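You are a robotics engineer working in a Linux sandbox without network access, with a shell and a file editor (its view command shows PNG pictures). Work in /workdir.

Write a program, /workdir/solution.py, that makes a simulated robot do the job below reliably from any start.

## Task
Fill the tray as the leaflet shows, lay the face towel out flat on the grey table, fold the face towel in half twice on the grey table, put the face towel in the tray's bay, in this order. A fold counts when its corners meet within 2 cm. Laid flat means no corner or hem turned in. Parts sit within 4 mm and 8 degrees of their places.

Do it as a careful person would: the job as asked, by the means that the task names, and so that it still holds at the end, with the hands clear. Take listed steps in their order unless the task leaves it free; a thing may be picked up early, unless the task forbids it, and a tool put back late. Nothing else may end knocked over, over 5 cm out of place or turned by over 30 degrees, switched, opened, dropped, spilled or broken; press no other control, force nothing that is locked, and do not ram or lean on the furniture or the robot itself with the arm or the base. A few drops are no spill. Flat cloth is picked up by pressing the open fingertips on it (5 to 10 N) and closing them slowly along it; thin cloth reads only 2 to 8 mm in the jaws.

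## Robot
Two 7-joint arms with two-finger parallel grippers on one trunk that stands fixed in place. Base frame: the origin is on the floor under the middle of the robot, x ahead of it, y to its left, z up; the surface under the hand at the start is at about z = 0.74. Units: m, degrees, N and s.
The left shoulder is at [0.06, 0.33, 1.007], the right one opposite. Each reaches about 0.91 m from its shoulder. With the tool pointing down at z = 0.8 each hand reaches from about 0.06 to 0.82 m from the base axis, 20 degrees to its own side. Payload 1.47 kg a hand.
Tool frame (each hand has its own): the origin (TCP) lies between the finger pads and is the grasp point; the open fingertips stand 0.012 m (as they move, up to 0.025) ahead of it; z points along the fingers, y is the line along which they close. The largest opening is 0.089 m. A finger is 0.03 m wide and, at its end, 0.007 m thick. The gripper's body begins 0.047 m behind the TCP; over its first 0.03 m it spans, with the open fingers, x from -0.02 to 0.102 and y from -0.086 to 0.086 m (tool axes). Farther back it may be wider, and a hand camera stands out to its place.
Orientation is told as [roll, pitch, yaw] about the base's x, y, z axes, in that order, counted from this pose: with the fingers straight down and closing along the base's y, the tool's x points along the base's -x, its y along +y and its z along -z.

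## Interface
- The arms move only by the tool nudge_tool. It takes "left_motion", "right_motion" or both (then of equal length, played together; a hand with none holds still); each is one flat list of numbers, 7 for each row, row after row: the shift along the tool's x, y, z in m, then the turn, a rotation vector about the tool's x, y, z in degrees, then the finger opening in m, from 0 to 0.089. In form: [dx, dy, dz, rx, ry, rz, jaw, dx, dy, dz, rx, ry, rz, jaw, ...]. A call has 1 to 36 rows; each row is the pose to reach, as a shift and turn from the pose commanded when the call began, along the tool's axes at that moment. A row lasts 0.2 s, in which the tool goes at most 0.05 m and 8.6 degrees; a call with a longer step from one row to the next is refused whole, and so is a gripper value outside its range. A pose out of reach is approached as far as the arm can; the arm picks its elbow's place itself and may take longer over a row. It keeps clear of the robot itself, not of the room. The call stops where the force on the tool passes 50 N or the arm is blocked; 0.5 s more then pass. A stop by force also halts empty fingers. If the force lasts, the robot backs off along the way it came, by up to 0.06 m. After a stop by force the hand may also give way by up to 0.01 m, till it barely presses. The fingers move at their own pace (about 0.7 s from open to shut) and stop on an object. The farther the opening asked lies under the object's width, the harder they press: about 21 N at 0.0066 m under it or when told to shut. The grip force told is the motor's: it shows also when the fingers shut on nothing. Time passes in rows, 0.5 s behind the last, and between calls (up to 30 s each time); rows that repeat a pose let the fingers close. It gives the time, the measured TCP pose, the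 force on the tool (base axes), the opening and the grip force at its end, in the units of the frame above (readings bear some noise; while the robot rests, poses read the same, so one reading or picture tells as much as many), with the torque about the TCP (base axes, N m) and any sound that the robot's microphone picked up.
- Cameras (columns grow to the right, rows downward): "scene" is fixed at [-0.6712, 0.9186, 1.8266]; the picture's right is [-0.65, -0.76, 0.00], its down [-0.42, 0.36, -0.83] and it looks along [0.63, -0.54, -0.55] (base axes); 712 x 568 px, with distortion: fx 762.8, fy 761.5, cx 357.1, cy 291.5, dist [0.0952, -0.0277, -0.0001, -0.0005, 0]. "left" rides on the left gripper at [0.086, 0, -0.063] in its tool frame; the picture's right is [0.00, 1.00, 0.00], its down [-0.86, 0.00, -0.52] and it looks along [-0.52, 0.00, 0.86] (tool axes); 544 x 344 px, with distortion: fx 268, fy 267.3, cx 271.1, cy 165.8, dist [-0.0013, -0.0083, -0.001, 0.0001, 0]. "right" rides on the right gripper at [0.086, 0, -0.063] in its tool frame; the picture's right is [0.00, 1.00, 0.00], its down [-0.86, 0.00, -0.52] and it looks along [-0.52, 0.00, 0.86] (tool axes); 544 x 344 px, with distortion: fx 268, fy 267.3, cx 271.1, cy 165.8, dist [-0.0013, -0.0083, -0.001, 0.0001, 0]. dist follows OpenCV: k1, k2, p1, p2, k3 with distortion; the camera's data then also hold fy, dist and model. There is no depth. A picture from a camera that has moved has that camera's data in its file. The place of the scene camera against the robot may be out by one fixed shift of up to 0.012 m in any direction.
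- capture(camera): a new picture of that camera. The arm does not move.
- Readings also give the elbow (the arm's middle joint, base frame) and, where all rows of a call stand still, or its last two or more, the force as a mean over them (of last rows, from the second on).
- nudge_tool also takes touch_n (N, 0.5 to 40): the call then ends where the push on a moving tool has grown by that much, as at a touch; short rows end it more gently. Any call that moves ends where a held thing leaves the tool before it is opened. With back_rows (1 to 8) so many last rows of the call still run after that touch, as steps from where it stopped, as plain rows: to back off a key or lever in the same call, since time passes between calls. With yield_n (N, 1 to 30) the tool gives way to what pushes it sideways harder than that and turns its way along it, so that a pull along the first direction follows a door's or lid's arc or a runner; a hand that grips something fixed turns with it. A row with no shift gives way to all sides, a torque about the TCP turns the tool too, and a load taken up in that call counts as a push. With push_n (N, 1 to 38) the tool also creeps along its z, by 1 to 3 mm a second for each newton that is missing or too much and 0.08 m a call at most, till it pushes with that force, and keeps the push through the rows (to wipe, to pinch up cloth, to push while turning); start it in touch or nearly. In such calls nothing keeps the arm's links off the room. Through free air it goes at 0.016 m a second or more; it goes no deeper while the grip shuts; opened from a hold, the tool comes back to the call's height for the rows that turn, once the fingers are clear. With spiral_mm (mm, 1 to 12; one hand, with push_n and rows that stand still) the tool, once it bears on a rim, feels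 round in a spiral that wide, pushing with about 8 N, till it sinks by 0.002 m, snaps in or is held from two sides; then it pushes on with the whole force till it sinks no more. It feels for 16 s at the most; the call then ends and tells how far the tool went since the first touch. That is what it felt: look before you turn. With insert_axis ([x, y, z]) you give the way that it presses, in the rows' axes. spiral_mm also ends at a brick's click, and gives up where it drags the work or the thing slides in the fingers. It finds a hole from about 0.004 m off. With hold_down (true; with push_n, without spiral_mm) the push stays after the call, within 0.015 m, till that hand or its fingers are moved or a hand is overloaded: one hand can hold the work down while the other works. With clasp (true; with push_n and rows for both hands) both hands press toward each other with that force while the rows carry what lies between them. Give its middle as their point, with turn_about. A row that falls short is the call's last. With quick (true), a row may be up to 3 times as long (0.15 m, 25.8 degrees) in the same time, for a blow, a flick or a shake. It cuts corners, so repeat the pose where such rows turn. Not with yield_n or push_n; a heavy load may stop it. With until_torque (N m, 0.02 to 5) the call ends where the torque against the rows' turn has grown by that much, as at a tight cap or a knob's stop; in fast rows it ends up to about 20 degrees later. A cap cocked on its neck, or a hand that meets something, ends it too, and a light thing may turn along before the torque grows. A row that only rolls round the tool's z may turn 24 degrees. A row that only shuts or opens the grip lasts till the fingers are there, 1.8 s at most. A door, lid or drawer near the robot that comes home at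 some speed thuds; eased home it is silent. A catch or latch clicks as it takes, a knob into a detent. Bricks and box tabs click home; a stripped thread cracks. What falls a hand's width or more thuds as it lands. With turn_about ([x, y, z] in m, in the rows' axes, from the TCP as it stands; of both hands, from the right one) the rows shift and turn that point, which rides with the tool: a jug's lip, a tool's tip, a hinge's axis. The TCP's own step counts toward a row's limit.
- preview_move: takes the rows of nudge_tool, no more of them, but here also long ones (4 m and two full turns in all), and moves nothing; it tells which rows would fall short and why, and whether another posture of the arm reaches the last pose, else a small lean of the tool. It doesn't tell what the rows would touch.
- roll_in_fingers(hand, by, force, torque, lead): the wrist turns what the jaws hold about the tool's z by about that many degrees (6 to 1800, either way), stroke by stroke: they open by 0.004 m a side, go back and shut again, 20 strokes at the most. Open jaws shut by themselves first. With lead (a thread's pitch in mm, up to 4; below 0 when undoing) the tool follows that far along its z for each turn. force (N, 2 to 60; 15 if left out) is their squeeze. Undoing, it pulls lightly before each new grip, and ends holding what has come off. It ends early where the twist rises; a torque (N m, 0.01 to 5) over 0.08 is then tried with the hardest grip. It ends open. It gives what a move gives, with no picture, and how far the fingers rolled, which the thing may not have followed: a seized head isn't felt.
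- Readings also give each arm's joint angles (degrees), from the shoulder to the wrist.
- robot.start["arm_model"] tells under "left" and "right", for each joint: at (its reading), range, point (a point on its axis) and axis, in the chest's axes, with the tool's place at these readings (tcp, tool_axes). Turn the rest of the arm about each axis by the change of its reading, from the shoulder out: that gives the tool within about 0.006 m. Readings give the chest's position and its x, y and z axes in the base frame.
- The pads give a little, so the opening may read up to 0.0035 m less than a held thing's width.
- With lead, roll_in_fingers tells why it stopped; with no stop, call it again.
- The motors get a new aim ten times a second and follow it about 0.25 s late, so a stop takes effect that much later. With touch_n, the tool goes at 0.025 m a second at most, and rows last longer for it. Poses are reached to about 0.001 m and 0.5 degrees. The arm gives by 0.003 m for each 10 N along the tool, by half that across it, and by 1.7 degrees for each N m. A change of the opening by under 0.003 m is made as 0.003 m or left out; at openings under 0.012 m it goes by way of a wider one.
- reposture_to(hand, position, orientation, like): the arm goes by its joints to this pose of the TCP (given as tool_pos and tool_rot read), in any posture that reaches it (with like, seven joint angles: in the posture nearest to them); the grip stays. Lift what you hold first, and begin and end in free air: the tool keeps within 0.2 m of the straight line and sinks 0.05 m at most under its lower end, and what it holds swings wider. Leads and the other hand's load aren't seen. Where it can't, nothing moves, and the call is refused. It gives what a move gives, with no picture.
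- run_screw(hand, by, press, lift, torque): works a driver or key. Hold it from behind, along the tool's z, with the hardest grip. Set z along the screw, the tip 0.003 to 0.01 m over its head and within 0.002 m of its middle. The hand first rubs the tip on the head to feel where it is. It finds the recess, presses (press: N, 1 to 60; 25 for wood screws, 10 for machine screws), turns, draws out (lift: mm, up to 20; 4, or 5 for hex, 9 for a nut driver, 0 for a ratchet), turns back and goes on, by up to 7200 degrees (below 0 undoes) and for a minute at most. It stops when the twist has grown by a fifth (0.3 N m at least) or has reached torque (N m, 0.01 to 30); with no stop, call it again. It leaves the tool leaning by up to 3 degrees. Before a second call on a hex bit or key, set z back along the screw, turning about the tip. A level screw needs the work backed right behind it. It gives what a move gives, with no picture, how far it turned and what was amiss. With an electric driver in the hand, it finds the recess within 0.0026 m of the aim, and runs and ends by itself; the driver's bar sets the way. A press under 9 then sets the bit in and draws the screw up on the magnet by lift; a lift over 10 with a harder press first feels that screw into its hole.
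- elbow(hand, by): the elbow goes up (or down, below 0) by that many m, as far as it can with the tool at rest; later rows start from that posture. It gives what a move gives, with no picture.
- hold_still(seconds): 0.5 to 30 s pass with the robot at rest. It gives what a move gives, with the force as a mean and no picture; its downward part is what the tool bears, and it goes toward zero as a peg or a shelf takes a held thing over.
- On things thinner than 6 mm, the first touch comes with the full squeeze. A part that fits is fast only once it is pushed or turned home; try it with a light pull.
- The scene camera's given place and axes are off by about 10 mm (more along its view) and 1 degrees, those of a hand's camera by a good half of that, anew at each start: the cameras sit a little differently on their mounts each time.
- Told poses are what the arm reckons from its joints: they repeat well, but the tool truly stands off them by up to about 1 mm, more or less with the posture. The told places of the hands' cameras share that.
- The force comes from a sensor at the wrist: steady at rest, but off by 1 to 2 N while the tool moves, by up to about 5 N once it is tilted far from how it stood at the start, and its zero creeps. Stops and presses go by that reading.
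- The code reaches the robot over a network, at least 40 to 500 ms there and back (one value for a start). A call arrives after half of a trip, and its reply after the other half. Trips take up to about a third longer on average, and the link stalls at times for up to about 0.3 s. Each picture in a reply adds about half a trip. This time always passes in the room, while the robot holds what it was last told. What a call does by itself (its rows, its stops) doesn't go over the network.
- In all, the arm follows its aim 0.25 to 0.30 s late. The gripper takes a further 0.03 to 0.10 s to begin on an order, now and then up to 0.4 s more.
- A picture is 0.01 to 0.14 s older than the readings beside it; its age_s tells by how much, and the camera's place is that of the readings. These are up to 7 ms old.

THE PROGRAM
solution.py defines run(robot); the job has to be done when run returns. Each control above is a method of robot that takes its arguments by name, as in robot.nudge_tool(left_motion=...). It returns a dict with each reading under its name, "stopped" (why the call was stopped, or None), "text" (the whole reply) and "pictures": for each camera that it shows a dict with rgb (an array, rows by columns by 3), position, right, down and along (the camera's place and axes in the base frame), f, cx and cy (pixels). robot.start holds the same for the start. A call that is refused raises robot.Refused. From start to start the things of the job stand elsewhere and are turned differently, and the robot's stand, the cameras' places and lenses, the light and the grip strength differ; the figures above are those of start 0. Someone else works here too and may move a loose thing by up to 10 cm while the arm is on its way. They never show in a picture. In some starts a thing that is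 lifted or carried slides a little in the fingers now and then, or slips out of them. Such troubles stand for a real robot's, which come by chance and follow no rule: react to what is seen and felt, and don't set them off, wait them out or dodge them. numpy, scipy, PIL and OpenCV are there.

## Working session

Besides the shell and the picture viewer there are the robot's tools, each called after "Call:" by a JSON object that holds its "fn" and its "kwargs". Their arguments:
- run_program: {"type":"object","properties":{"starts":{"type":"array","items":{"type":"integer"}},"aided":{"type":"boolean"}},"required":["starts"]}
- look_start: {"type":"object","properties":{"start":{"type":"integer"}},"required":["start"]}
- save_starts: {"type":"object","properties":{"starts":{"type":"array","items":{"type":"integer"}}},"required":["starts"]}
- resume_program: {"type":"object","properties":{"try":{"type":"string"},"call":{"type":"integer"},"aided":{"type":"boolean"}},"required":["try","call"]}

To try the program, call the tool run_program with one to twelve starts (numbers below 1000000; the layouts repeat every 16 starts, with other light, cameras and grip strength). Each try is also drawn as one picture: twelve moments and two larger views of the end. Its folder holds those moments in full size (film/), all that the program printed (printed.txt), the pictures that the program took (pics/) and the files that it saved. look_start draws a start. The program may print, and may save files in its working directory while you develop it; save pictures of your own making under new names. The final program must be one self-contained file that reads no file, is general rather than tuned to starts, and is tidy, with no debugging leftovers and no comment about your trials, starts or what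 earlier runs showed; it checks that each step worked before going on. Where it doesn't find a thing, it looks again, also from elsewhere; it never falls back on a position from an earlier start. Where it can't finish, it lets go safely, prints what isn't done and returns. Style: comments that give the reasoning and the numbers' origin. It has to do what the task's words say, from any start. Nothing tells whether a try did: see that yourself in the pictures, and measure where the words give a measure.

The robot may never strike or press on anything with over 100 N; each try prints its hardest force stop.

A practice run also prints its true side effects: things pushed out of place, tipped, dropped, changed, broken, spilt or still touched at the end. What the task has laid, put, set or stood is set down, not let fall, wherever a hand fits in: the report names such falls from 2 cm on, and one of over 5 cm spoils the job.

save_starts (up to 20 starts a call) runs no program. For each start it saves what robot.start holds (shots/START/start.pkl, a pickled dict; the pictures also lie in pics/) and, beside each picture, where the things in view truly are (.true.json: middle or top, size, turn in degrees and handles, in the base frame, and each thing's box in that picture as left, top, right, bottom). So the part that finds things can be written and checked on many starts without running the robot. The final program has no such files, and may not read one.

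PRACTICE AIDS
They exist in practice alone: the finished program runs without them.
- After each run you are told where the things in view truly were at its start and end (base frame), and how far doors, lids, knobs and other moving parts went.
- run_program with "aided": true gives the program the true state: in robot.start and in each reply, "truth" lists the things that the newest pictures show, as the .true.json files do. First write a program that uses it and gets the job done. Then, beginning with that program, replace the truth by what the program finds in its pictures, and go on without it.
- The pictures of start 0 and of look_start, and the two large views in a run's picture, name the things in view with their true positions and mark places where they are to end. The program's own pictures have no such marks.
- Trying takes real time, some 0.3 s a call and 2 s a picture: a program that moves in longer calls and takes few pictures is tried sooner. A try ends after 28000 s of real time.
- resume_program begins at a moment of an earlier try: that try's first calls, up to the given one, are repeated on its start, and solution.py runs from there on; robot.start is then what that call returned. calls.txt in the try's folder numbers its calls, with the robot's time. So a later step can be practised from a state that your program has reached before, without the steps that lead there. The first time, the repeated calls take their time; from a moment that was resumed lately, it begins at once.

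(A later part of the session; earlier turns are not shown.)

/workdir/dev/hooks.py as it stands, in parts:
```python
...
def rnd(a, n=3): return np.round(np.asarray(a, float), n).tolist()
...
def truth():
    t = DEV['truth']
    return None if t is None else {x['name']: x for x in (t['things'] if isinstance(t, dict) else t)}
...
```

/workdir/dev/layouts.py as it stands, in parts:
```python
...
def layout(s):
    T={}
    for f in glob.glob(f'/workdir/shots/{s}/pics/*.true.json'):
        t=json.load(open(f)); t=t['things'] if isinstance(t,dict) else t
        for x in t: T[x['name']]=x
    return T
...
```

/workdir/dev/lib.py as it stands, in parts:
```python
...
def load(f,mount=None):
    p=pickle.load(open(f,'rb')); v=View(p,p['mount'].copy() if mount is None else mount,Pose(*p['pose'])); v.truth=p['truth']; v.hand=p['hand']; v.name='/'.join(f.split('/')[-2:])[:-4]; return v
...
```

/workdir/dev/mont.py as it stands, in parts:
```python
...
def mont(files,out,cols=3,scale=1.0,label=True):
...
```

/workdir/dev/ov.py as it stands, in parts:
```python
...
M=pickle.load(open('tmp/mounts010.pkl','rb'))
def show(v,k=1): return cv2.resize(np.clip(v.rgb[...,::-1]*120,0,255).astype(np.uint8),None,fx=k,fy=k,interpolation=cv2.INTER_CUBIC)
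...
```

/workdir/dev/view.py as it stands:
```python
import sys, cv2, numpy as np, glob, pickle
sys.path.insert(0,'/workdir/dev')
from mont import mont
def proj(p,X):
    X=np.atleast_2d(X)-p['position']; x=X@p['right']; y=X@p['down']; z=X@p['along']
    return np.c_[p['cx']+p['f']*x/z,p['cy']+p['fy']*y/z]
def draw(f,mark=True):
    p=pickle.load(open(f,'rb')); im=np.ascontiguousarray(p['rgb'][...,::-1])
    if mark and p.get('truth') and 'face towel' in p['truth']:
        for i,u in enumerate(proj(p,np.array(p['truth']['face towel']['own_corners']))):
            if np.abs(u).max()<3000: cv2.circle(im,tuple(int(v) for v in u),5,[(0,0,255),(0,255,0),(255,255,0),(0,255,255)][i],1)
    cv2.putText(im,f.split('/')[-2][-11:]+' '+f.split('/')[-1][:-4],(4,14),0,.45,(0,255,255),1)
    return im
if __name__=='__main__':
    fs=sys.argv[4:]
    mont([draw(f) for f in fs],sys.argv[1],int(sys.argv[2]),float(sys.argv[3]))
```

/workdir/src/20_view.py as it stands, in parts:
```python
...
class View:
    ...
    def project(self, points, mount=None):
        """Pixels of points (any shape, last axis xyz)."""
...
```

```bash
cd /workdir; cat src/60_fill.py; cat dev/hooks.py dev/build.sh dev/e11.py dev/e12.py dev/lib.py dev/ov.py
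```

```text
# ---------------------------------------------------------------------------------------
# Filling the tray. The parts stand on the right, so the right hand does it.
# ---------------------------------------------------------------------------------------

def best_of(options):
    return max(options, key=lambda option: option[0])


class Filler:
    HAND = "right"
    LOOSE = 0.016                             # the jaws pass a part with 8 mm to each side
    ROOMY = 0.015                             # more room round the hand than this gains nothing

    def __init__(self, room):
        self.room, self.arms = room, room.arms

    def seat(self, part):
        """Where a part's foot belongs, and how deep that lies under the rim round it."""
        if part is SOAP:
            return self.room.feet[DISH] + UP * DISH_FLOOR, DISH.height - DISH_FLOOR
        return self.room.tray.world([POCKET_U, part.pocket, TRAY_FLOOR]), BLOCK_TOP - TRAY_FLOOR

    def ease(self, hold, but=()):
        """Scores a hold that is come to from above, in metres of room; -1 is out of reach."""
        if not (twist_ok(self.HAND, hold) and in_reach(self.HAND, hold)
                and in_reach(self.HAND, raised(hold, 0.11))):
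            return -1.0
        loose = opened(hold, hold.jaw + self.LOOSE)
        gap = min(self.room.gap(*hand_balls(raised(loose, h)), but) for h in (0, 0.02, 0.05, 0.1))
        return min(gap, self.ROOMY) - 2e-5 * abs(wrist_twist(self.HAND, hold) - 180)

    def best_hold(self, part, foot, tilt):
        """The score and pose of the best hold on a part that stands at foot, with the fingers
        tilted about their closing line. Parts are round, so the yaw is free."""
        in_place = foot[2] > TABLE and self.room.tray.local(foot)[0] > BLOCK_U
        but = (part, DISH, self.room.tray) if in_place else (part,)
        yaws = bearing(foot - SHOULDER[self.HAND]) + np.arange(50, 311, 10)
        holds = [Pose(foot + UP * part.grip, facing(y, tilt, y), 2 * part.radius) for y in yaws]
        return best_of((self.ease(hold, but), hold) for hold in holds)

    def best_spare(self, part, tilt, under, twists):
        """The score and pose for setting a part down on free table beside the tray. under is
        the point, in the tool's axes, that is to meet the table."""
        options = []
        for spot in self.room.tray.world(plan_grid((-0.04, -0.32), (0.2, -0.19), 0.06, 0.0)).reshape(-1, 3):
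            free = self.room.gap(spot[None] + UP * 0.02, np.array([0.05]))
            for yaw in bearing(spot - SHOULDER[self.HAND]) + np.array(twists):
                axes = facing(yaw, tilt, yaw)
                hold = Pose(spot - axes @ under, axes, 2 * part.radius)
                options.append((min(self.ease(hold), free), hold))
        return best_of(options)

    def plan(self, part):
        """The least tilt at which the hand has reach and room at both ends of the move."""
        best = (-0.5, None)
        for tilt in (0, -8, 8, -16, 16, -24, 24, -32, 32, -40, -48):
            if best[0] < self.ROOMY - 2e-4 * abs(tilt):
                ends = [self.best_hold(part, foot, tilt)[0] for foot in (self.room.feet[part], self.seat(part)[0])]
                best = best_of([best, (min(ends) - 2e-4 * abs(tilt), tilt)])
        log('plan', part.name, rnd(best[0], 4), best[1])  #DEV
        if best[1] is None:
            raise Unfinished(f"the {part.name} or its place is out of reach")
        return best[1]

    def take(self, hold, top):
        """Comes down on a part whose top is at that height and grips it. Tells if that worked."""
        hand, loose = self.HAND, opened(hold, hold.jaw + self.LOOSE)
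        self.arms.go({hand: at_least(loose, top + 0.015)})
        if self.arms.go({hand: loose}, step=0.005, touch_n=5.0) and self.arms.grip(hand, hold.jaw):
            return True
        log('grip failed', self.arms.width(hand))  #DEV
        self.arms.release(hand, loose.jaw)
        return False

    def let_go(self, hold):
        self.arms.release(self.HAND, hold.jaw + 0.012)
        self.arms.go({self.HAND: at_least(self.arms.pose(self.HAND), OVER_ALL)}, step=0.025)

    def set_down(self, part, goal, load):
        """Carries the held part to a pose over bare table and lowers it till it touches."""
        hand = self.HAND
        self.room.carry(hand, goal, load, part.radius)
        if self.arms.holds(hand, goal.jaw):
            here = self.arms.pose(hand)
            down = here._replace(tip=at_height(here.tip, goal.tip[2] - 0.006))
            self.arms.go({hand: down}, step=0.003, touch_n=3.0)
        self.let_go(goal)

    def pick(self, part):
        """One attempt to take a standing part. Gives the tilt of the hold, or None."""
        hand, room = self.HAND, self.room
        tilt, planned = self.plan(part), dict(room.feet)
        hold = self.best_hold(part, planned[part], tilt)[1]
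        room.travel({hand: at_least(opened(hold, hold.jaw + self.LOOSE), OVER_ALL)})
        view = self.arms.look(hand)
        room.spot_parts([view])
        foot, share = fit_top(view, part, room.feet[part])
        devpart(self.arms, 'seen', part, foot, share, 'yaw', round(yaw_and_swing(hold.axes)[0]))  #DEV
        if share < 0.6:
            del room.feet[part]
        elif all(span(room.feet[p] - planned.get(p, UP)) < 0.008 for p in room.feet):   # none moved
            if self.take(hold._replace(tip=foot + UP * part.grip), foot[2] + part.height):
                del room.feet[part]
                return tilt
        return None

    def stand_up(self, part, middle, cap):
        """Takes a fallen bottle aslant from its cap's end and turns it upright about the jaws'
        closing line. The 90 degrees are shared out so that the camera clears the table both
        times. Where the arm cannot come from that end, it only lays the bottle more handily."""
        rest = self.room.surface(middle)
        foot = middle - heading(cap) * part.body / 2
        ways = [(0, -55, 35, (100, 140, 180, 220, 260)), (180, 30, -60, (150, 180, 210))]
        ways += [(flip, tilt, tilt, twists) for tilt in (0, -25, 20)
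                 for flip, twists in ((0, (180,)), (180, (50, 310)))]
        options = []
        for flip, tilt, then, twists in ways:
            corner = 0.002 + 0.015 * abs(np.sin(np.radians(tilt)))   # of the 30 mm wide finger
            hold = Pose(rest + UP * corner, facing(cap + flip, tilt, cap + flip), 2 * part.radius)
            under = ((foot if then != tilt else rest) - hold.tip) @ hold.axes
            score, goal = self.best_spare(part, then, under, twists)
            options.append((min(score, self.ease(hold)) - 0.008 * (then == tilt), hold, goal))
        score, hold, goal = best_of(options)
        log('stand up', rnd(score, 4), rnd(hold.tip), rnd(hold.axes[:, 2], 2), rnd(goal.tip), rnd(goal.axes[:, 2], 2))  #DEV
        if score < -0.5:
            raise Unfinished(f"the {part.name} has fallen out of reach")
        self.room.travel({self.HAND: at_least(opened(hold, hold.jaw + self.LOOSE), OVER_ALL)})
        if self.take(hold, middle[2] + part.radius + 0.01):
            axis = foot + np.outer([part.radius / 2, part.height - part.radius / 2], heading(cap))
            self.set_down(part, goal, (axis - hold.tip) @ hold.axes)

    def insert(self, hold, depth):
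        """Lowers the held part into its place. Tells whether it went past the rim."""
        hand = self.HAND

        def lower():
            here = self.arms.pose(hand)
            self.arms.go({hand: here._replace(tip=at_height(here.tip, hold.tip[2] - 0.003))},
                         step=0.002, touch_n=4.0)
            log('touch', rnd((self.arms.pose(hand).tip - hold.tip) * 1e3, 1))  #DEV
            return self.arms.pose(hand).tip[2] - hold.tip[2] < 0.45 * depth

        self.arms.go({hand: raised(hold, depth + 0.008)}, step=0.025)
        if lower() or lower():                # brushing the rim also ends the first descent
            return True
        here = self.arms.pose(hand)
        self.arms.play({hand: [here] * 4}, push_n=6.0, spiral_mm=4.0,
                       insert_axis=[float(v) for v in -here.axes[2]])
        log('spiral', rnd((self.arms.pose(hand).tip - hold.tip) * 1e3, 1))  #DEV
        return self.arms.pose(hand).tip[2] - hold.tip[2] < 0.45 * depth

    def place(self, part, tilt):
        """One attempt to set the held part in. Whatever happens, the hand ends empty."""
        hand, room = self.HAND, self.room
        hold = self.best_hold(part, self.seat(part)[0], tilt)[1]
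        up = hold.axes[2]                     # the part's axis, in the tool's axes
        load = np.outer(np.array([part.radius, part.height]) - part.grip, up)
        there = room.carry(hand, raised(hold, 0.04), load, part.radius)
        if not self.arms.holds(hand, hold.jaw):
            log('LOST', part.name, (truth() or {}).get(TN[part.name]))  #DEV
            return self.let_go(hold)
        view = self.arms.look(hand)
        steady = there and room.track_tray(view)
        if steady and part is SOAP:
            room.feet[DISH] = fit_top(view, DISH, room.feet[DISH])[0]
        devpart(self.arms, 'in hand', part, self.arms.pose(hand).tip - UP * part.grip, 0, 'yaw', round(yaw_and_swing(hold.axes)[0]))  #DEV
        seat, depth = self.seat(part)
        hold = hold._replace(tip=seat + UP * part.grip)
        if steady and self.insert(hold, depth):
            self.let_go(hold)
            foot, share = fit_top(self.arms.look(hand), part, seat)
            devpart(self.arms, 'placed', part, foot, share, 'vs seat', rnd((foot - seat) * 1e3, 1))  #DEV
            if self.is_seated(part, foot, share):
                room.feet[part] = seat
                room.seated.add(part)
        else:
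            # It has slid in the fingers, or the tray has been moved: start afresh.
            log('PUT BACK', part.name, there, steady)  #DEV
            self.set_down(part, self.best_spare(part, tilt, -up * part.grip, (90, 135, 180, 225, 270))[1], load)
            room.refind_tray(hand)

    def is_seated(self, part, foot, share):
        """A part on the rim would show 8 mm too high, which reads as 4 mm or more aside."""
        return share > 0.6 and span(foot - self.seat(part)[0]) < 0.0035

    def fill(self, part):
        room, last = self.room, None
        for _ in range(14):                   # a fall costs up to three rounds
            lying = None if part in room.feet else room.search(part, last)
            if lying:
                self.stand_up(part, *lying)
            elif part in room.feet and self.is_seated(part, room.feet[part], 1.0):
                room.seated.add(part)
            elif (tilt := self.pick(part)) is not None:
                self.place(part, tilt)
            if part in room.seated:
                return
            last = at_height(self.arms.pose(self.HAND).tip, TABLE)
        raise Unfinished(f"the {part.name} could not be set into its place")

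    def run(self):
        for part in PARTS:
            self.fill(part)

# ======== development hooks (not part of the final program) ========
import os, pickle, time, re
LOG = open('log.txt', 'w')
_m = re.search(r'start(\d+)', os.getcwd()); START = int(_m.group(1)) if _m else 0
DEV = {'n': 0, 'truth': None, 'arms': None}
def rnd(a, n=3): return np.round(np.asarray(a, float), n).tolist()
def log(*a):
    t = DEV['arms'].now['t'] if DEV['arms'] else 0
    print('[%d %.0fs]' % (DEV['n'], t), *a, file=LOG, flush=True)
def truth():
    t = DEV['truth']
    return None if t is None else {x['name']: x for x in (t['things'] if isinstance(t, dict) else t)}
_call, _go = Arms.call, Arms.go
def call(self, control, **k):
    DEV['arms'] = self
    try:
        r = _call(self, control, **k)
    except Exception as e:
        log('REFUSED', control, e); raise
    DEV['n'] += 1
    if 'truth' in r: DEV['truth'] = r['truth']
    if r.get('stopped') and 'as was asked' not in r['stopped']: log('STOP', r['stopped'][:150])
    for l in r['text'].split('\n'):
        if 'out of reach' in l or 'sound' in l.lower() or 'heard' in l.lower(): log('TEXT', l[:220], self.now['left_joint angles'] if l.startswith('left') else self.now['right_joint angles'])
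    if control == 'capture':
        h = k['camera']; p = dict(r['pictures'][h]); p['truth'] = truth(); p['hand'] = h
        if h != 'scene': p['mount'] = self.mount[h].copy(); p['pose'] = tuple(self.pose(h))
        pickle.dump(p, open('p%03d_%s.pkl' % (DEV['n'], h), 'wb'))
    return r
Arms.call = call

TN=dict(zip([p.name for p in PARTS],['small soap dish','round guest soap','foot soak jar','lip balm stick','body oil bottle','bath foam bottle']))
def devpart(arms,what,part,foot,share,*more):
    T=truth(); t=T.get(TN[part.name]) if T else None
    log(what,part.name,rnd(foot),'share %.2f'%share,'' if t is None else 'true-est %s tilt %s'%(rnd((np.array(t['centre'])-UP*part.height/2-foot)*1e3,1),t.get('tilt')),*more)
#!/bin/sh
cd /workdir; cat src/*.py dev/hooks.py dev/$1.py > solution.py; python3 -c "import solution" && rm -f log.txt
def run(robot):
    a=Arms(robot); DEV['truth']=robot.start.get('truth'); room=Room(a)
    try:
        room.survey(); Filler(room).run()
    except Unfinished as e: print('UNFINISHED',e); log('UNFINISHED',e)
def run(robot):
    a=Arms(robot); DEV['truth']=robot.start.get('truth'); room=Room(a)
    try:
        room.survey(); F=Filler(room)
        for i,part in enumerate(PARTS):
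            if part in BOTTLES and (START+i)%2==0 and part in room.feet:
                # lay it down in a random direction to practise the recovery
                foot=room.feet[part]; rs=np.random.RandomState(START*7+i)
                sc,hold=F.best_hold(part,foot,35)
                if sc>0.003:
                    room.travel({'right':at_least(opened(hold,hold.jaw+.016),OVER_ALL)})
                    if F.take(hold,foot[2]+part.height):
                        del room.feet[part]; up=hold.axes[2]; load=np.outer(np.array([part.radius, part.height]) - part.grip, up)
                        sc,goal=F.best_spare(part,-55,facing(0,-55,0)[2]*-(part.radius+.003),(120,180,240))
                        F.set_down(part,goal,load)
                        ly=room.search(part,goal.tip)
                        if ly:
                            rest=room.surface(ly[0]); tw=rs.choice([50,90,130,230,270,310]); fl=0
                            h=Pose(rest+UP*.004,facing(ly[1]+fl),2*part.radius)
                            if F.ease(h)>0:
                                room.travel({'right':at_least(opened(h,h.jaw+.016),OVER_ALL)})
                                if F.take(h,.78):
                                    g=F.best_spare(part,0,h.axes[2]*-.004,(tw,))[1]; F.set_down(part,g,np.array([[.03,0,-.01],[-.03,0,-.01]]))
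                        log('---- laid down',part.name)
            F.fill(part)
    except Unfinished as e: print('UNFINISHED',e); log('UNFINISHED',e)
import sys,glob,pickle,cv2,numpy as np,time
sys.path.insert(0,'/workdir/dev')
from mont import mont
for _f in sorted(glob.glob('/workdir/src/*.py')): exec(compile(open(_f).read(),_f,'exec'))
def rnd(a,n=3): return np.round(np.asarray(a,float),n).tolist()
def load(f,mount=None):
    p=pickle.load(open(f,'rb')); v=View(p,p['mount'].copy() if mount is None else mount,Pose(*p['pose'])); v.truth=p['truth']; v.hand=p['hand']; v.name='/'.join(f.split('/')[-2:])[:-4]; return v
def bgr(v): return np.ascontiguousarray(np.clip(v.rgb[...,::-1],0,255).astype(np.uint8))
NAMES=['small soap dish','bath foam bottle','lip balm stick','body oil bottle','foot soak jar','round guest soap']
from lib import *
M=pickle.load(open('tmp/mounts010.pkl','rb'))
def show(v,k=1): return cv2.resize(np.clip(v.rgb[...,::-1]*120,0,255).astype(np.uint8),None,fx=k,fy=k,interpolation=cv2.INTER_CUBIC)
def line(im,v,P,k=1,col=(0,0,255)):
    P=np.array(P); Q=np.concatenate([np.linspace(a,b,12) for a,b in zip(P[:-1],P[1:])]); cv2.polylines(im,[np.round(((v.project(Q)+.5)*k-.5)*16).astype(np.int32)],False,col,1,cv2.LINE_AA,4)
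if __name__=='__main__':
  ims=[]
  for s,n in ((0,'p005_right'),(0,'p006_left'),(11,'p005_right'),(12,'p006_left'),(12,'p005_right'),(6,'p005_right')):
    v=load(f'runs/010_start{s}/{n}.pkl',M[s,n[5:]]); im=show(v)
    L=[w['leaflet'] for w in [pickle.load(open(f,'rb'))['truth'] for f in glob.glob(f'runs/010_start{s}/p*.pkl')] if 'leaflet' in w]
    if L:
        L=L[0]; R=turn(UP*(L['yaw']+90)); c=at_height(L['centre'],TABLE)
        f=lambda *p:c+R@np.array(p)
        line(im,v,[f(-.0965,-.21,0),f(-.0965,.21,0),f(0,.21,.265),f(0,-.21,.265),f(-.0965,-.21,0),f(.0965,-.21,0),f(0,-.21,.265)])
    ims.append(im)
  crops=[]
  prof={1:(.015,.085,.009,.068),2:(.010,.062,.010,.045),3:(.013,.072,.008,.058),4:(.019,.052,.018,.042),0:(.028,.022,.022,.022),5:(.0205,.023,.0205,.023)}
  for i,s,n in ((1,11,'p027'),(2,11,'p013'),(3,11,'p009'),(4,11,'p021'),(0,12,'p009'),(5,6,'p009')):
    v=load(f'runs/010_start{s}/{n}_right.pkl',M[s,'right']); k=6; im=show(v,k); c=at_height(v.truth[NAMES[i]]['centre'],TABLE); r,h,rc,hs=prof[i]
    ring=np.array([heading(a) for a in range(0,361,15)])
    for rr,z in ((r,0),(r,hs),(rc,h)): line(im,v,c+ring*rr+UP*z,k,(0,255,255))
    u=((v.project(c+UP*h/2)+.5)*k).astype(int); crops.append(cv2.copyMakeBorder(im,300,300,300,300,0)[u[1]+300-172:u[1]+300+172,u[0]+300-272:u[0]+300+272])
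  mont(ims+crops,'tmp/m.png',3)
```

```bash
cd /workdir; cat dev/layouts.py; python3 dev/layouts.py; cat dev/st1.py dev/mont.py; cat dev/base.py | sed -n 60,158p
```

```text
from lib import *
import json
def layout(s):
    T={}
    for f in glob.glob(f'/workdir/shots/{s}/pics/*.true.json'):
        t=json.load(open(f)); t=t['things'] if isinstance(t,dict) else t
        for x in t: T[x['name']]=x
    return T
if __name__=='__main__':
  ims=[]
  for s in range(16):
    T=layout(s); im=np.full((400,400,3),255,np.uint8)
    px=lambda p:(int(200-p[1]*290),int(390-p[0]*330*290/330*1.0))
    def rect(c,sz,yaw,col):
        R=turn(UP*yaw)[:2,:2]; cv2.polylines(im,[np.array([px(np.array(c[:2])+R@(np.array(k)*sz[:2]/2)) for k in ((1,1),(1,-1),(-1,-1),(-1,1))])],True,col,1)
    for n,x in T.items():
        c=x.get('centre',x.get('top'))
        if n in NAMES: cv2.circle(im,px(c),int(x['size'][0]/2*290),[(160,160,160),(180,100,255),(0,120,255),(0,140,0),(200,0,0),(0,210,230)][NAMES.index(n)],-1)
        elif n=='face towel': cv2.fillPoly(im,[np.array([px(p) for p in x['corners']])],(200,120,170))
        elif 'size' in x and (n in('grey table','guest tray') or 'leaflet' in n): rect(c,np.array(x['size']),x['yaw'],(0,0,0))
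    cv2.circle(im,px(SHOULDER['right']),3,(0,0,0),-1); cv2.circle(im,px(SHOULDER['right']),int(.705*290),(0,200,0),1);cv2.circle(im,px(SHOULDER['right']),int(.25*290),(0,200,0),1)
    cv2.putText(im,str(s),(4,14),0,.5,(0,0,0),1); ims.append(im[50:])
    cv2.putText(ims[-1],str(s),(4,14),0,.5,(0,0,0),1)
    if s==0: print([ (n,x) for n,x in T.items() if 'leaf' in n])
  mont(ims,'tmp/m.png',4)
[('leaflet', {'name': 'leaflet', 'centre': [0.727, 0.175, 0.873], 'size': [0.42, 0.193, 0.265], 'yaw': -86.0, 'tilt': 0, 'foot_top_z': [0.74, 1.005], 'box': [142, 195, 423, 349]})]
import sys, cv2, numpy as np, glob, pickle, time
sys.path.insert(0,'/workdir/dev')
from mont import mont
from view import draw
def proj(p,X):
    X=X-p['position']; z=X@p['along']; x=X@p['right']/z; y=X@p['down']/z
    k1,k2,p1,p2,k3=p['dist']; r=x*x+y*y; s=1+k1*r+k2*r*r
    return np.stack([p['cx']+p['f']*(x*s+2*p1*x*y+p2*(r+2*x*x)),p['cy']+p['fy']*(y*s+p1*(r+2*y*y)+2*p2*x*y)],-1)
def sweep(ps,c,half=.16,res=.001,hs=np.arange(-.01,.085,.0015)):
    g=np.arange(-half,half,res); X=np.stack(np.meshgrid(c[0]-g,c[1]-g,indexing='ij'),-1)
    G=[]
    for p in ps:
        a=np.log(p['rgb'].astype(np.float32).sum(2)+20); a=cv2.GaussianBlur(a,(0,0),.7)-cv2.GaussianBlur(a,(0,0),4)
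        a=a/np.sqrt(cv2.GaussianBlur(a*a,(0,0),3)+1e-5)
        G.append(a)
    cost=[]
    for h in hs:
        P=np.dstack([X,np.full(X.shape[:2],.74+h)])
        W=np.array([cv2.remap(a,proj(p,P).astype(np.float32),None,cv2.INTER_LINEAR) for a,p in zip(G,ps)])
        cost.append(cv2.GaussianBlur(W.var(0),(0,0),3)/(cv2.GaussianBlur((W*W).mean(0),(0,0),3)+.01))
    cost=np.array(cost); H=hs[cost.argmin(0)]
    P=np.dstack([X,.74+H]); O=cv2.remap(ps[0]['rgb'][...,::-1],proj(ps[0],P).astype(np.float32),None,cv2.INTER_LINEAR)
    return H,O,cost.min(0)
out=[]
for s in (1,3,4,6):
    fs=sorted(glob.glob(f'runs/003_start{s}/*start.pkl')); ps=[pickle.load(open(f,'rb')) for f in fs]
    t=time.time(); H,O,c=sweep(ps,ps[0]['truth']['face towel']['centre']); print(time.time()-t,np.median(c))
    out+=[draw(fs[0]),O,cv2.applyColorMap(np.clip((H+.01)/.07*255,0,255).astype(np.uint8),cv2.COLORMAP_TURBO)]
mont(out,'tmp/m.png',3,1.1)
import sys, cv2, numpy as np, glob, os
def mont(files,out,cols=3,scale=1.0,label=True):
    ims=[]
    for f in files:
        i=cv2.imread(f) if isinstance(f,str) else f
        if scale!=1: i=cv2.resize(i,None,fx=scale,fy=scale,interpolation=cv2.INTER_AREA if scale<1 else cv2.INTER_CUBIC)
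        if label and isinstance(f,str): cv2.putText(i,'/'.join(f.split('/')[-3:]).replace('/pics','').replace('.png',''),(4,14),0,.45,(0,255,255),1)
        ims.append(i)
    h=max(i.shape[0] for i in ims); w=max(i.shape[1] for i in ims)
    rows=(len(ims)+cols-1)//cols
    M=np.zeros((rows*h,cols*w,3),np.uint8)
    for k,i in enumerate(ims): M[k//cols*h:k//cols*h+i.shape[0],k%cols*w:k%cols*w+i.shape[1]]=i
    cv2.imwrite(out,M)
if __name__=='__main__':
    mont(sys.argv[4:],sys.argv[1],int(sys.argv[2]),float(sys.argv[3]))
            cur=nx
        N=len(next(iter(P.values()))); m=int(np.ceil(N/np.ceil(N/36)))
        for i in range(0,N,m):
            o=s.call('nudge_tool',**{h+'_motion':s.rows(h,P[h][i:i+m]) for h in W},**k)
            for h in W: s.jaw[h]=P[h][i:i+m][-1][2]
            if o.get('stopped'): break
        else:
            for h in W:
                e=np.linalg.norm(s.pose(h)[0]-P[h][-1][0]); ea=Rot.from_matrix(s.pose(h)[1].T@P[h][-1][1]).magnitude()*57.3
                if e>.005 or ea>2: log('  short',s.n,h,round(e,3),round(ea,1),s.last[h+'_joint angles'],[l for l in o['text'].split('\n') if 'short' in l or 'row' in l])
        return o
    def cap(s,c,tag=''):
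        o=s.call('capture',camera=c); p=dict(o['pictures'][c]); p['cam']=c; p['tag']=tag; p['n']=s.n
        p['tool']={h:s.pose(h) for h in SH}; p['jaw']=dict(s.jaw); p['truth']=s.truth() if s.tr else None
        s.log.append(p); pickle.dump(p,open('p%03d_%s_%s.pkl'%(s.n,c,tag),'wb')); return p
    def truth(s):
        return {t['name']:t for t in (s.tr['things'] if isinstance(s.tr,dict) else s.tr)}
    def corners(s): return np.array(s.truth()['face towel']['own_corners'])
    def down(s,h,cam,yaw=None):
        """tool pose that puts the camera at cam looking straight down"""
        if yaw is None: yaw=ang(np.array(cam)-SH[h])+180
        R=ori(yaw,31.3,yaw+180); return (np.array(cam)-R@np.array([.086,0,-.063]),R,.089)
    def pinch(s,h,g,R,jaw=.05,force=7,n=6,above=.05):
        z=R[:,2]; tip=lambda zz: np.array([g[0],g[1],zz])-z*tipfwd(jaw)
        s.move(**{h:(tip(TABLE+.1),R,jaw)})
        s.move(**{h:(tip(TABLE+above),R,jaw)})
        s.move(**{h:(tip(TABLE-.005),R,jaw)},touch_n=3,step=.005)
        zt=(s.pose(h)[0]+z*tipfwd(jaw))[2]-TABLE
        rows=[]
        for j in np.linspace(jaw,0,n+1)[1:]: rows+=[0,0,0,0,0,0,float(j)]
        o=s.call('nudge_tool',**{h+'_motion':rows},push_n=force); s.jaw[h]=0
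        log('pinch',s.n,h,'touch %.4f'%zt,'end %.4f'%((s.pose(h)[0]+z*.025)[2]-TABLE),'w',o[h+'_width'],o[h+'_gripper_force'],'t',o['t'])
    def tipgo(s,**kw):
        """waypoints given for the fingertip midpoint: (tip,R,jaw)"""
        k={q:v for q,v in kw.items() if q not in SH}; W={}
        for h in SH:
            if h in kw:
                ws=kw[h] if isinstance(kw[h],list) else [kw[h]]
                W[h]=[(np.array(t)-R[:,2]*tipfwd(j),R,j) for t,R,j in ws]
        return s.move(**W,**k)
    def tip(s,h):
        p,R=s.pose(h); return p+R[:,2]*tipfwd(s.last[h+'_width'])
    def looks(s,h,c,tag,z=1.08,n=1,yaw=180):
        for d in ([0,0,0],[0,.05,0],[.05,0,0],[0,-.05,0])[:n]:
            s.move(**{h:s.down(h,np.array([c[0],c[1],z])+d,yaw)}); s.cap(h,tag)
LOG=open('log.txt','w')
def log(*a): print(*a,file=LOG,flush=True)
def pickyaw(h,g,d,away):
    az=ang(g-SH[h]); c=[y for y in (ang(d)-90,ang(d)+90) if abs(wrap(y-az))>35]
    return max(c,key=lambda y:-head(y)@away)
def leanfor(h,g,yaw):
    r=np.linalg.norm((g-SH[h])[:2]); az=ang(g-SH[h]); t=yaw if abs(wrap(yaw-az))<90 else yaw+180
    need=max(0,r-.68)/max(.3,np.cos(np.radians(t-az)))
    return ori(yaw,min(40,np.degrees(need/.23)),t)
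def wrist_reach(h,p,R):
    z=R[:,2]; v=p-z*.247-SH[h]; al=v@z; ra=np.linalg.norm(v-al*z)
    return np.hypot(al,ra-.076)
def lean(h,tip,R,j=0):
    az=ang(tip-SH[h])
    for t in np.arange(0,70,1.):
        Q=Rot.from_rotvec(np.cross(head(az),UP)*np.radians(t)).as_matrix()@R
        if wrist_reach(h,tip-Q[:,2]*tipfwd(j),Q)<.632: break
    return Q
def lw(h,tip,R,j=0): tip=np.array(tip,float); return (tip,lean(h,tip,R,j),j)
def both(b,wl,wr,**k):
    return b.tipgo(left=[lw('left',*w) for w in wl],right=[lw('right',*w) for w in wr],**k)
def rnd(a,n=3): return np.round(np.asarray(a,float),n).tolist()
def towel(b):
    t=b.truth()['face towel']; C=np.array(t['own_corners'])
    return rnd(C),'sides',rnd(np.linalg.norm(C-np.roll(C,-1,0),axis=1)),t['lies_open'],t['top_z']
def hem_pinch(b,h,inner,d,yaw,jaw=.03,force=7,roll=0,n=6,stay=1.):
    """inner: where the inner pad's face comes down; d: unit vector into the cloth"""
    R=ori(yaw,roll,ang(d)); ay=R[:,1]*np.sign(R[:,1]@d)
    tip=lambda z: np.array([inner[0],inner[1],z])-ay*jaw/2
    b.tipgo(**{h:[(tip(TABLE+.08),R,jaw),(tip(TABLE+.03),R,jaw)]})
    b.tipgo(**{h:(tip(TABLE-.005),R,jaw)},touch_n=3,step=.005)
    zt=b.tip(h)[2]-TABLE; t=b.last['t']
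    s=R.T@d; rows=[]
    for j in list(np.linspace(jaw,0.004,n+1)[1:])+[0,0]: rows+=list(s*(jaw-max(j,.004))/2*stay)+[0,0,0,j]
    o=b.call('nudge_tool',**{h+'_motion':[float(v) for v in rows]},push_n=force); b.jaw[h]=0
    log('pinch',b.n,h,'touch %.4f'%zt,'end',rnd(b.tip(h)-[*inner[:2],TABLE],4),'w',o[h+'_width'],o[h+'_gripper_force'],'dt %.1f'%(o['t']-t))
def named(b):
    C=b.corners(); c=C.mean(0)
    return {n:int(np.argmax((C-c)@np.array(v))) for n,v in dict(fl=(1,1,0),fr=(1,-1,0),nl=(-1,1,0),nr=(-1,-1,0)).items()}
def arc(P,E,h,n=8,z0=.745,z1=.757):
    out=[]
    for f in np.linspace(0,1,n+1)[1:]:
        p=P+(E-P)*(1-np.cos(np.pi*f))/2; p[2]=z0+h*np.sin(np.pi*f)**.8+(z1-z0)*f; out.append(p)
    return out
def press_release(b,h,d,jaw=.05,force=3,lift=.08):
    """d: unit vector toward the trailing cloth"""
    R=b.pose(h)[1]
    b.tipgo(**{h:(b.tip(h)-UP*.035,R,0)},touch_n=force,step=.004)
    p=b.tip(h); w=b.last[h+'_width']; log('  pressed at',rnd(p,4),w,b.last[h+'_ft_force'])
    js=np.linspace(w,jaw,6)[1:]; ay=R[:,1]*np.sign(R[:,1]@d)
    b.tipgo(**{h:[(p-ay*(j-w)/2,R,j) for j in js]})
    b.tipgo(**{h:[(b.tip(h)+UP*.01,R,jaw),(b.tip(h)+UP*lift,R,jaw)]},step=.02)
def rel(b):
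    C=b.corners(); C=C[np.argsort(C[:,2])]; return rnd((C-C[0])*1000,0)
```

```bash
cd /workdir; for e in e4 e5 e7 e8; do echo "## $e"; cat dev/$e.py; done; ls runs; ls runs/010_start3 | head -80 | tr '\n' ' '
```

```text
## e4
def run(robot):
    b=Bot(robot); t0=time.time()
    b.cap('right','x'); b.jaw['left']=0
    T=b.truth(); bay=np.array(T["tray's bay"]['top']); edge=bay[0]-.151; y0=bay[1]+.118
    C=b.corners(); A=b.tip('left'); c=np.array(T['face towel']['centre'])
    k=max([C[1],C[3]],key=lambda q:abs(q[0]-A[0])-(q[2]-.743)*10); log(k)
    e=unit((A-k)*[1,1,0]); s=np.sign(np.cross(e,c-k)[2]); d=head(ang(e)+45*s); g=k+d*.02
    yaw=ang(e)+180+45*s
    b.pinch('right',g,lean('right',g*[1,1,0]+UP*.745,ori(yaw))); b.cap('right','pinch')
    L,Rr=b.tip('left'),b.tip('right'); log(L,Rr,np.linalg.norm(L-Rr),ang(L-Rr),yaw)
    z=1.07; yc=y0+.2
    Rl,Rq=ori(90,20,-90),ori(-90,20,90)
    m=(L+Rr)/2; e=unit((L-Rr)*[1,1,0])
    both(b,[(m+e*.12+UP*.12,b.pose('left')[1])],[(m-e*.12+UP*.12,b.pose('right')[1])],step=.02)
    def at(pts,w=.25,j=0,**k): return both(b,[([x,yc+w/2,z],Rl,j) for x,z in pts],[([x,yc-w/2,z],Rq,j) for x,z in pts],**k)
    at([(edge+.2,z)],w=.23,step=.025,dstep=6); b.cap('scene','hang'); log('hang',towel(b))
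    for w in (.25,.26,.27,.28):
        o=at([(edge+.2,z)]*3,w=w,step=.005); log(w,np.linalg.norm(b.tip('left')-b.tip('right')),o['left_ft_force'],o['right_ft_force'],o['left_width'],o['right_width'],towel(b))
        if abs(o['left_ft_force'][1]-o['right_ft_force'][1])>5: break
    w=.26
    at([(edge+.37,z)],w,step=.015)
    b.cap('scene','hang');b.cap('left','hang');b.cap('right','hang')
    at([(edge+.33,1.02),(edge+.24,.92),(edge+.14,.82),(edge+.08,.77),(edge+.04,.752)],w,step=.025)
    b.cap('scene','down'); log('down',towel(b)); b.cap('left','down')
    at([(edge+.04,.752)],w,j=.04); at([(edge+.02,.85)],w,j=.04)
    b.move(right=([.35,-.3,1.05],ori(-180)))
    b.looks('left',[edge+.17,yc],'flat',z=1.15)
    log('flat',b.n,towel(b))
    log('real',time.time()-t0)
## e5
def run(robot):
    b=Bot(robot); t0=time.time()
    b.cap('left','x')
    T=b.truth(); bay=np.array(T["tray's bay"]['top']); edge=bay[0]-.151; y0=bay[1]+.118
    def named():
        C=b.corners(); c=C.mean(0)
        return {n:int(np.argmax((C-c)@np.array(v))) for n,v in dict(fl=(1,1,0),fr=(1,-1,0),nl=(-1,1,0),nr=(-1,-1,0)).items()}
    N=named(); C=b.corners(); log(towel(b))
    ins=.02
    G={'left':C[N['fl']]+head(225)*ins,'right':C[N['fr']]+head(135)*ins}
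    Y={'left':135,'right':-135}
    for h in ('left','right'):
        b.pinch(h,G[h],lean(h,G[h],ori(Y[h]))); b.cap(h,'pinch'); log(h,rnd(b.tip(h)),towel(b))
    # fold far -> near
    E={'left':C[N['nl']]+[.0+.012,-.014,0],'right':C[N['nr']]+[.012,.014,0]}
    W={h:[] for h in G}
    for f in np.linspace(0,1,9)[1:]:
        for h in G:
            p=G[h]+(E[h]-G[h])*(1-np.cos(np.pi*f))/2; p[2]=.745+.085*np.sin(np.pi*f)**.8+.012*f
            s=1 if h=='left' else -1
            W[h].append((p,ori(Y[h]-s*90*f)))
    both(b,W['left'][:4],W['right'][:4],step=.02); b.cap('scene','mid'); log('mid',towel(b))
    both(b,W['left'][4:],W['right'][4:],step=.02); b.cap('left','end');b.cap('right','end'); log('end',rnd(b.tip('left')),rnd(b.tip('right')),towel(b))
    both(b,[(*W['left'][-1],.04)],[(*W['right'][-1],.04)]); b.cap('left','open'); log('open',towel(b))
    both(b,[(W['left'][-1][0]+UP*.1,W['left'][-1][1],.04)],[(W['right'][-1][0]+UP*.1,W['right'][-1][1],.04)],step=.02)
    b.move(right=([.35,-.3,1.05],ori(-180)))
    b.looks('left',[edge+.1,y0+.2],'fold',z=1.02)
    log('fold',b.n,towel(b))
    log('real',time.time()-t0)
## e7
def run(robot):
    b=Bot(robot); t0=time.time()
    b.cap('left','x'); N=named(b); C=b.corners(); X=np.array([1.,0,0]); Y=np.array([0,1.,0])
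    T=b.truth(); bay=np.array(T["tray's bay"]['top'])
    dist=.022; side=.018
    G={'left':C[N['nl']]+X*dist-Y*side,'right':C[N['nr']]+X*dist+Y*side}; YW={'left':90,'right':-90}
    for h in G:
        hem_pinch(b,h,G[h],X,YW[h],.04,roll=6); log('  corner-tip',rnd((b.corners()[N['n'+h[0]]]-b.tip(h))*1000,0))
    log('moved',rnd((b.corners()-C)*1000,0))
    E={'left':C[N['fl']]-X*dist-Y*side,'right':C[N['fr']]-X*dist+Y*side}
    W={h:[(p,ori(YW[h])) for p in arc(b.tip(h),E[h],.085)] for h in G}
    both(b,W['left'],W['right'],step=.02); b.cap('left','end'); log('end',rnd(b.tip('left')),rnd(b.tip('right')),towel(b))
    both(b,[(*W['left'][-1],.05)]*2,[(*W['right'][-1],.05)]*2); b.cap('left','open'); log('open',towel(b))
    both(b,[(W['left'][-1][0]+UP*.1,W['left'][-1][1],.05)],[(W['right'][-1][0]+UP*.1,W['right'][-1][1],.05)],step=.02)
    b.move(right=([.35,-.3,1.05],ori(-180)))
    C=b.corners(); c=np.array(b.truth()['face towel']['centre'])
    b.looks('left',c-X*.03,'fold',z=1.02)
    log('fold',b.n,towel(b),b.truth()['face towel']['corners'],rnd((C[N['nl']]-C[N['fl']])*1000,0),rnd((C[N['nr']]-C[N['fr']])*1000,0))
    dist=.025; ex=.065
    L=(C[N['nl']]+C[N['fl']])/2; Rr=(C[N['nr']]+C[N['fr']])/2
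    g=L-X*ex-Y*dist; e=Rr-X*ex+Y*dist
    hem_pinch(b,'left',g,-Y,180,.05,roll=10); b.cap('left','pinch2'); log('moved',rnd((b.corners()-C)*1000,0))
    P=arc(b.tip('left'),e,.09,z1=.768)
    b.tipgo(left=[lw('left',p,ori(180)) for p in P[:4]],step=.02); b.cap('scene','mid'); log('mid',towel(b))
    b.tipgo(left=[lw('left',p,ori(180)) for p in P[4:]],step=.02); b.cap('left','end2'); log('end',towel(b))
    b.tipgo(left=[lw('left',P[-1],ori(180),.05)]*2+[lw('left',P[-1]+UP*.1,ori(180),.05)],step=.02)
    c=np.array(b.truth()['face towel']['centre'])
    b.looks('left',c-X*.03,'fold2',z=.98); b.cap('scene','fold2')
    log('fold2',b.n,towel(b),b.truth()['face towel']['corners'])
    log('real',time.time()-t0)
## e8
def run(robot):
    b=Bot(robot); t0=time.time()
    b.cap('left','x'); C=b.corners(); X=np.array([1.,0,0]); Y=np.array([0,1.,0])
    T=b.truth(); bay=np.array(T["tray's bay"]['top'])
    dist=.025; ex=.06
    L=C[C[:,1]>C[:,1].mean()].mean(0); Rr=C[C[:,1]<C[:,1].mean()].mean(0)
    e=L-X*ex-Y*(dist-.005); g=Rr-X*ex+Y*dist
    hem_pinch(b,'left',g,Y,180,.05,roll=10); b.cap('left','pinch2'); log('moved',rnd((b.corners()-C)*1000,0))
    P=arc(b.tip('left'),e,.09,z1=.775)
    b.tipgo(left=[lw('left',p,ori(180)) for p in P],step=.02); b.cap('left','end2'); log('end',towel(b))
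    press_release(b,'left',-Y)
    c=np.array(b.truth()['face towel']['centre'])
    b.looks('left',c-X*.03,'fold2',z=.98)
    log('fold2',b.n,towel(b),b.truth()['face towel']['corners'],'moved',rnd((b.corners()-C)*1000,0))
    C=b.corners(); L=C.mean(0); dist=.03
    g=L-X*.06-Y*dist
    hem_pinch(b,'left',g,-Y,180,.065,roll=12); b.cap('left','pinch3'); log('moved',rnd((b.corners()-C)*1000,0))
    p=b.tip('left'); R=ori(180)
    b.tipgo(left=[lw('left',p+UP*.06-Y*.025,R),lw('left',p+UP*.18-Y*.08,R)],step=.02); b.cap('scene','up'); b.cap('left','up'); log('up',rnd(b.tip('left')),towel(b))
    q=bay+X*.012
    b.tipgo(left=[lw('left',q-Y*.075+UP*.18,R)],step=.025)
    b.tipgo(left=[lw('left',q+Y*y+UP*z,R) for y,z in ((-.065,.13),(-.01,.08),(.03,.04),(.045,.03))],step=.015); b.cap('scene','down'); log('down',towel(b))
    press_release(b,'left',-Y,.06)
    b.looks('left',bay-X*.03,'bay',z=1.0); b.cap('scene','bay')
    log('bay',b.n,bay,towel(b),b.truth()['face towel']['corners'])
    log('real',time.time()-t0)
002_start1
003_start1
003_start3
003_start4
003_start6
004_start1
004_start11
004_start4
005_start3
006_start3
007_start3
008_start3
009_start3
010_start0
010_start11
010_start12
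010_start13
010_start2
010_start6
011_start6
012_start0
012_start6
013_start1
013_start10
013_start11
013_start13
013_start15
013_start2
013_start3
013_start4
013_start5
013_start7
013_start8
013_start9
014_start1
014_start12
014_start14
014_start9ls: cannot access 'runs/010_start3': No such file or directory
```

View /workdir/tmp/m.png

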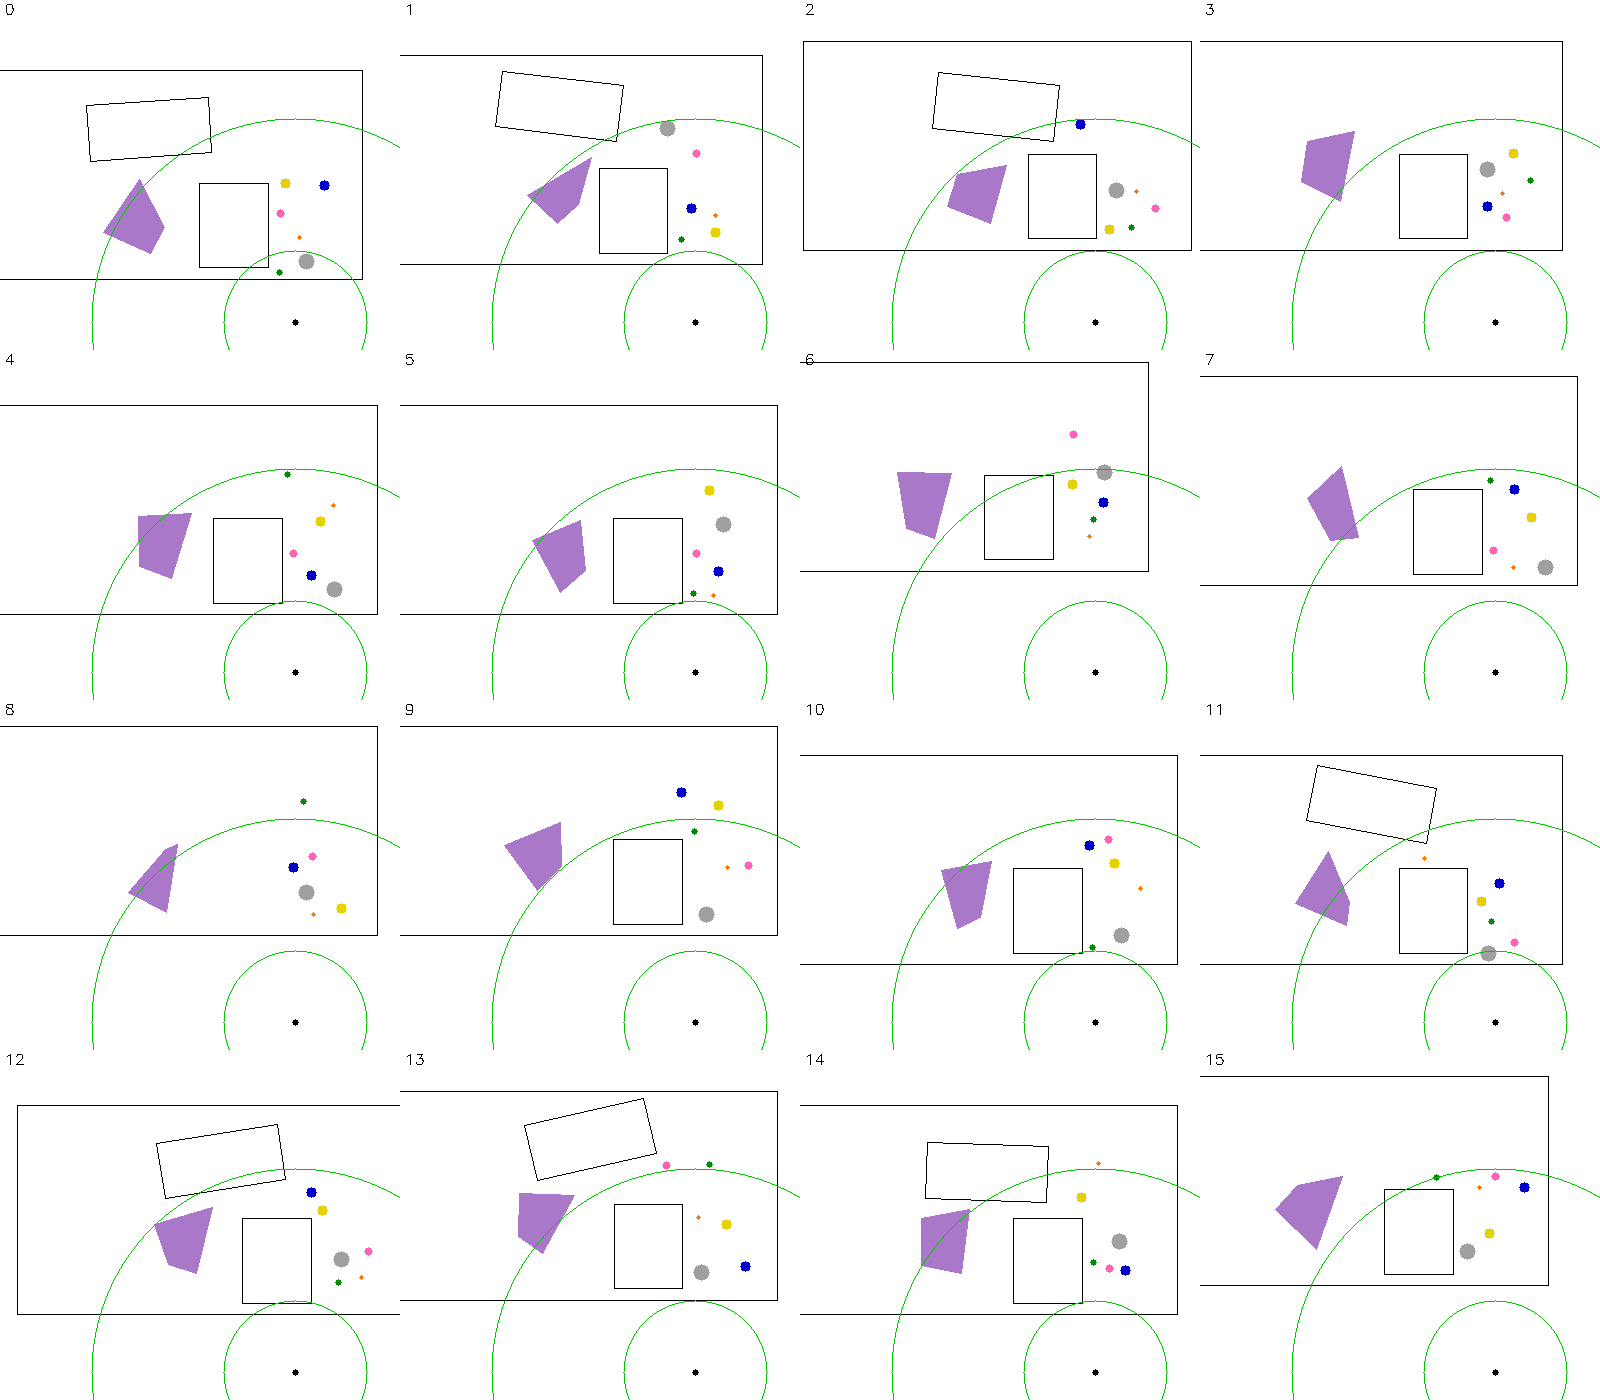

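```bash
cd /workdir; cat > dev/t.py <<'E'
from layouts import *
for s in range(16):
    T=layout(s); t=T['guest tray']['centre']; L=T.get('leaflet'); w=T['face towel']
    print(s,'edge %.3f'%(t[0]-.185),'tray_y %.3f'%t[1],'leaf',L and rnd(np.array(L['centre'][:2])-[t[0]-.185,t[1]],2),L and L['yaw']+90,'towel',rnd(np.array(w['centre'][:2])-[t[0]-.185,t[1]],2),w['top_z'])
print(w); print([ (n,x) for n,x in T.items() if 'table' in n]); print(list(T))
E
python3 dev/t.py
```

```text
0 edge 0.210 tray_y -0.117 leaf [0.52, 0.29] 4.0 towel [0.19, 0.34] 0.797
1 edge 0.260 tray_y -0.116 leaf [0.55, 0.26] -7.0 towel [0.24, 0.27] 0.812
2 edge 0.310 tray_y -0.216 leaf [0.49, 0.23] -6.0 towel [0.19, 0.31] 0.803
3 edge 0.310 tray_y -0.116 leaf None None towel [0.27, 0.37] 0.805
4 edge 0.260 tray_y -0.166 leaf None None towel [0.23, 0.31] 0.802
5 edge 0.260 tray_y -0.166 leaf None None towel [0.19, 0.31] 0.801
6 edge 0.410 tray_y -0.066 leaf None None towel [0.22, 0.33] 0.8
7 edge 0.360 tray_y -0.166 leaf None None towel [0.25, 0.38] 0.798Traceback (most recent call last):
  File "/workdir/dev/t.py", line 3, in <module>
    T=layout(s); t=T['guest tray']['centre']; L=T.get('leaflet'); w=T['face towel']
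                   ~^^^^^^^^^^^^^^
KeyError: 'guest tray'
```

```bash
cd /workdir; cat > dev/t.py <<'E'
from ov import *
ims=[]
for s in (0,2,6,11,12,13):
    v=load(f'runs/010_start{s}/p048_left.pkl',M[s,'left']); im=show(v,2); w=v.truth['face towel']
    for c in w['own_corners']:
        cv2.circle(im,tuple(np.round((v.project(np.array(c))+.5)*2).astype(int)),5,(0,255,255),1)
    ims.append(im[:,200:900])
    print(s,rnd(v.place),rnd(np.array(w['own_corners'])[:,2]-.74))
print(w)
mont(ims,'tmp/m.png',3,.85)
E
python3 dev/t.py
```

```text
0 [0.398, 0.184, 1.107] [0.003, 0.003, 0.003, 0.011]
2 [0.492, 0.087, 1.128] [0.003, 0.003, 0.003, 0.046]
6 [0.596, 0.238, 1.092] [0.003, 0.003, 0.003, 0.005]
11 [0.444, 0.183, 1.096] [0.003, 0.003, 0.003, 0.005]
12 [0.439, 0.033, 1.099] [0.003, 0.003, 0.003, 0.005]
13 [0.493, 0.136, 1.105] [0.003, 0.003, 0.004, 0.005]
{'name': 'face towel', 'centre': [0.575, 0.2, 0.758], 'corners': [[0.469, 0.199, 0.748], [0.67, 0.087, 0.748], [0.677, 0.279, 0.745], [0.531, 0.28, 0.744]], 'top_z': 0.802, 'own_corners': [[0.561, 0.255, 0.743], [0.462, 0.224, 0.743], [0.676, 0.099, 0.744], [0.677, 0.279, 0.745]], 'lies_open': 0.35}
```

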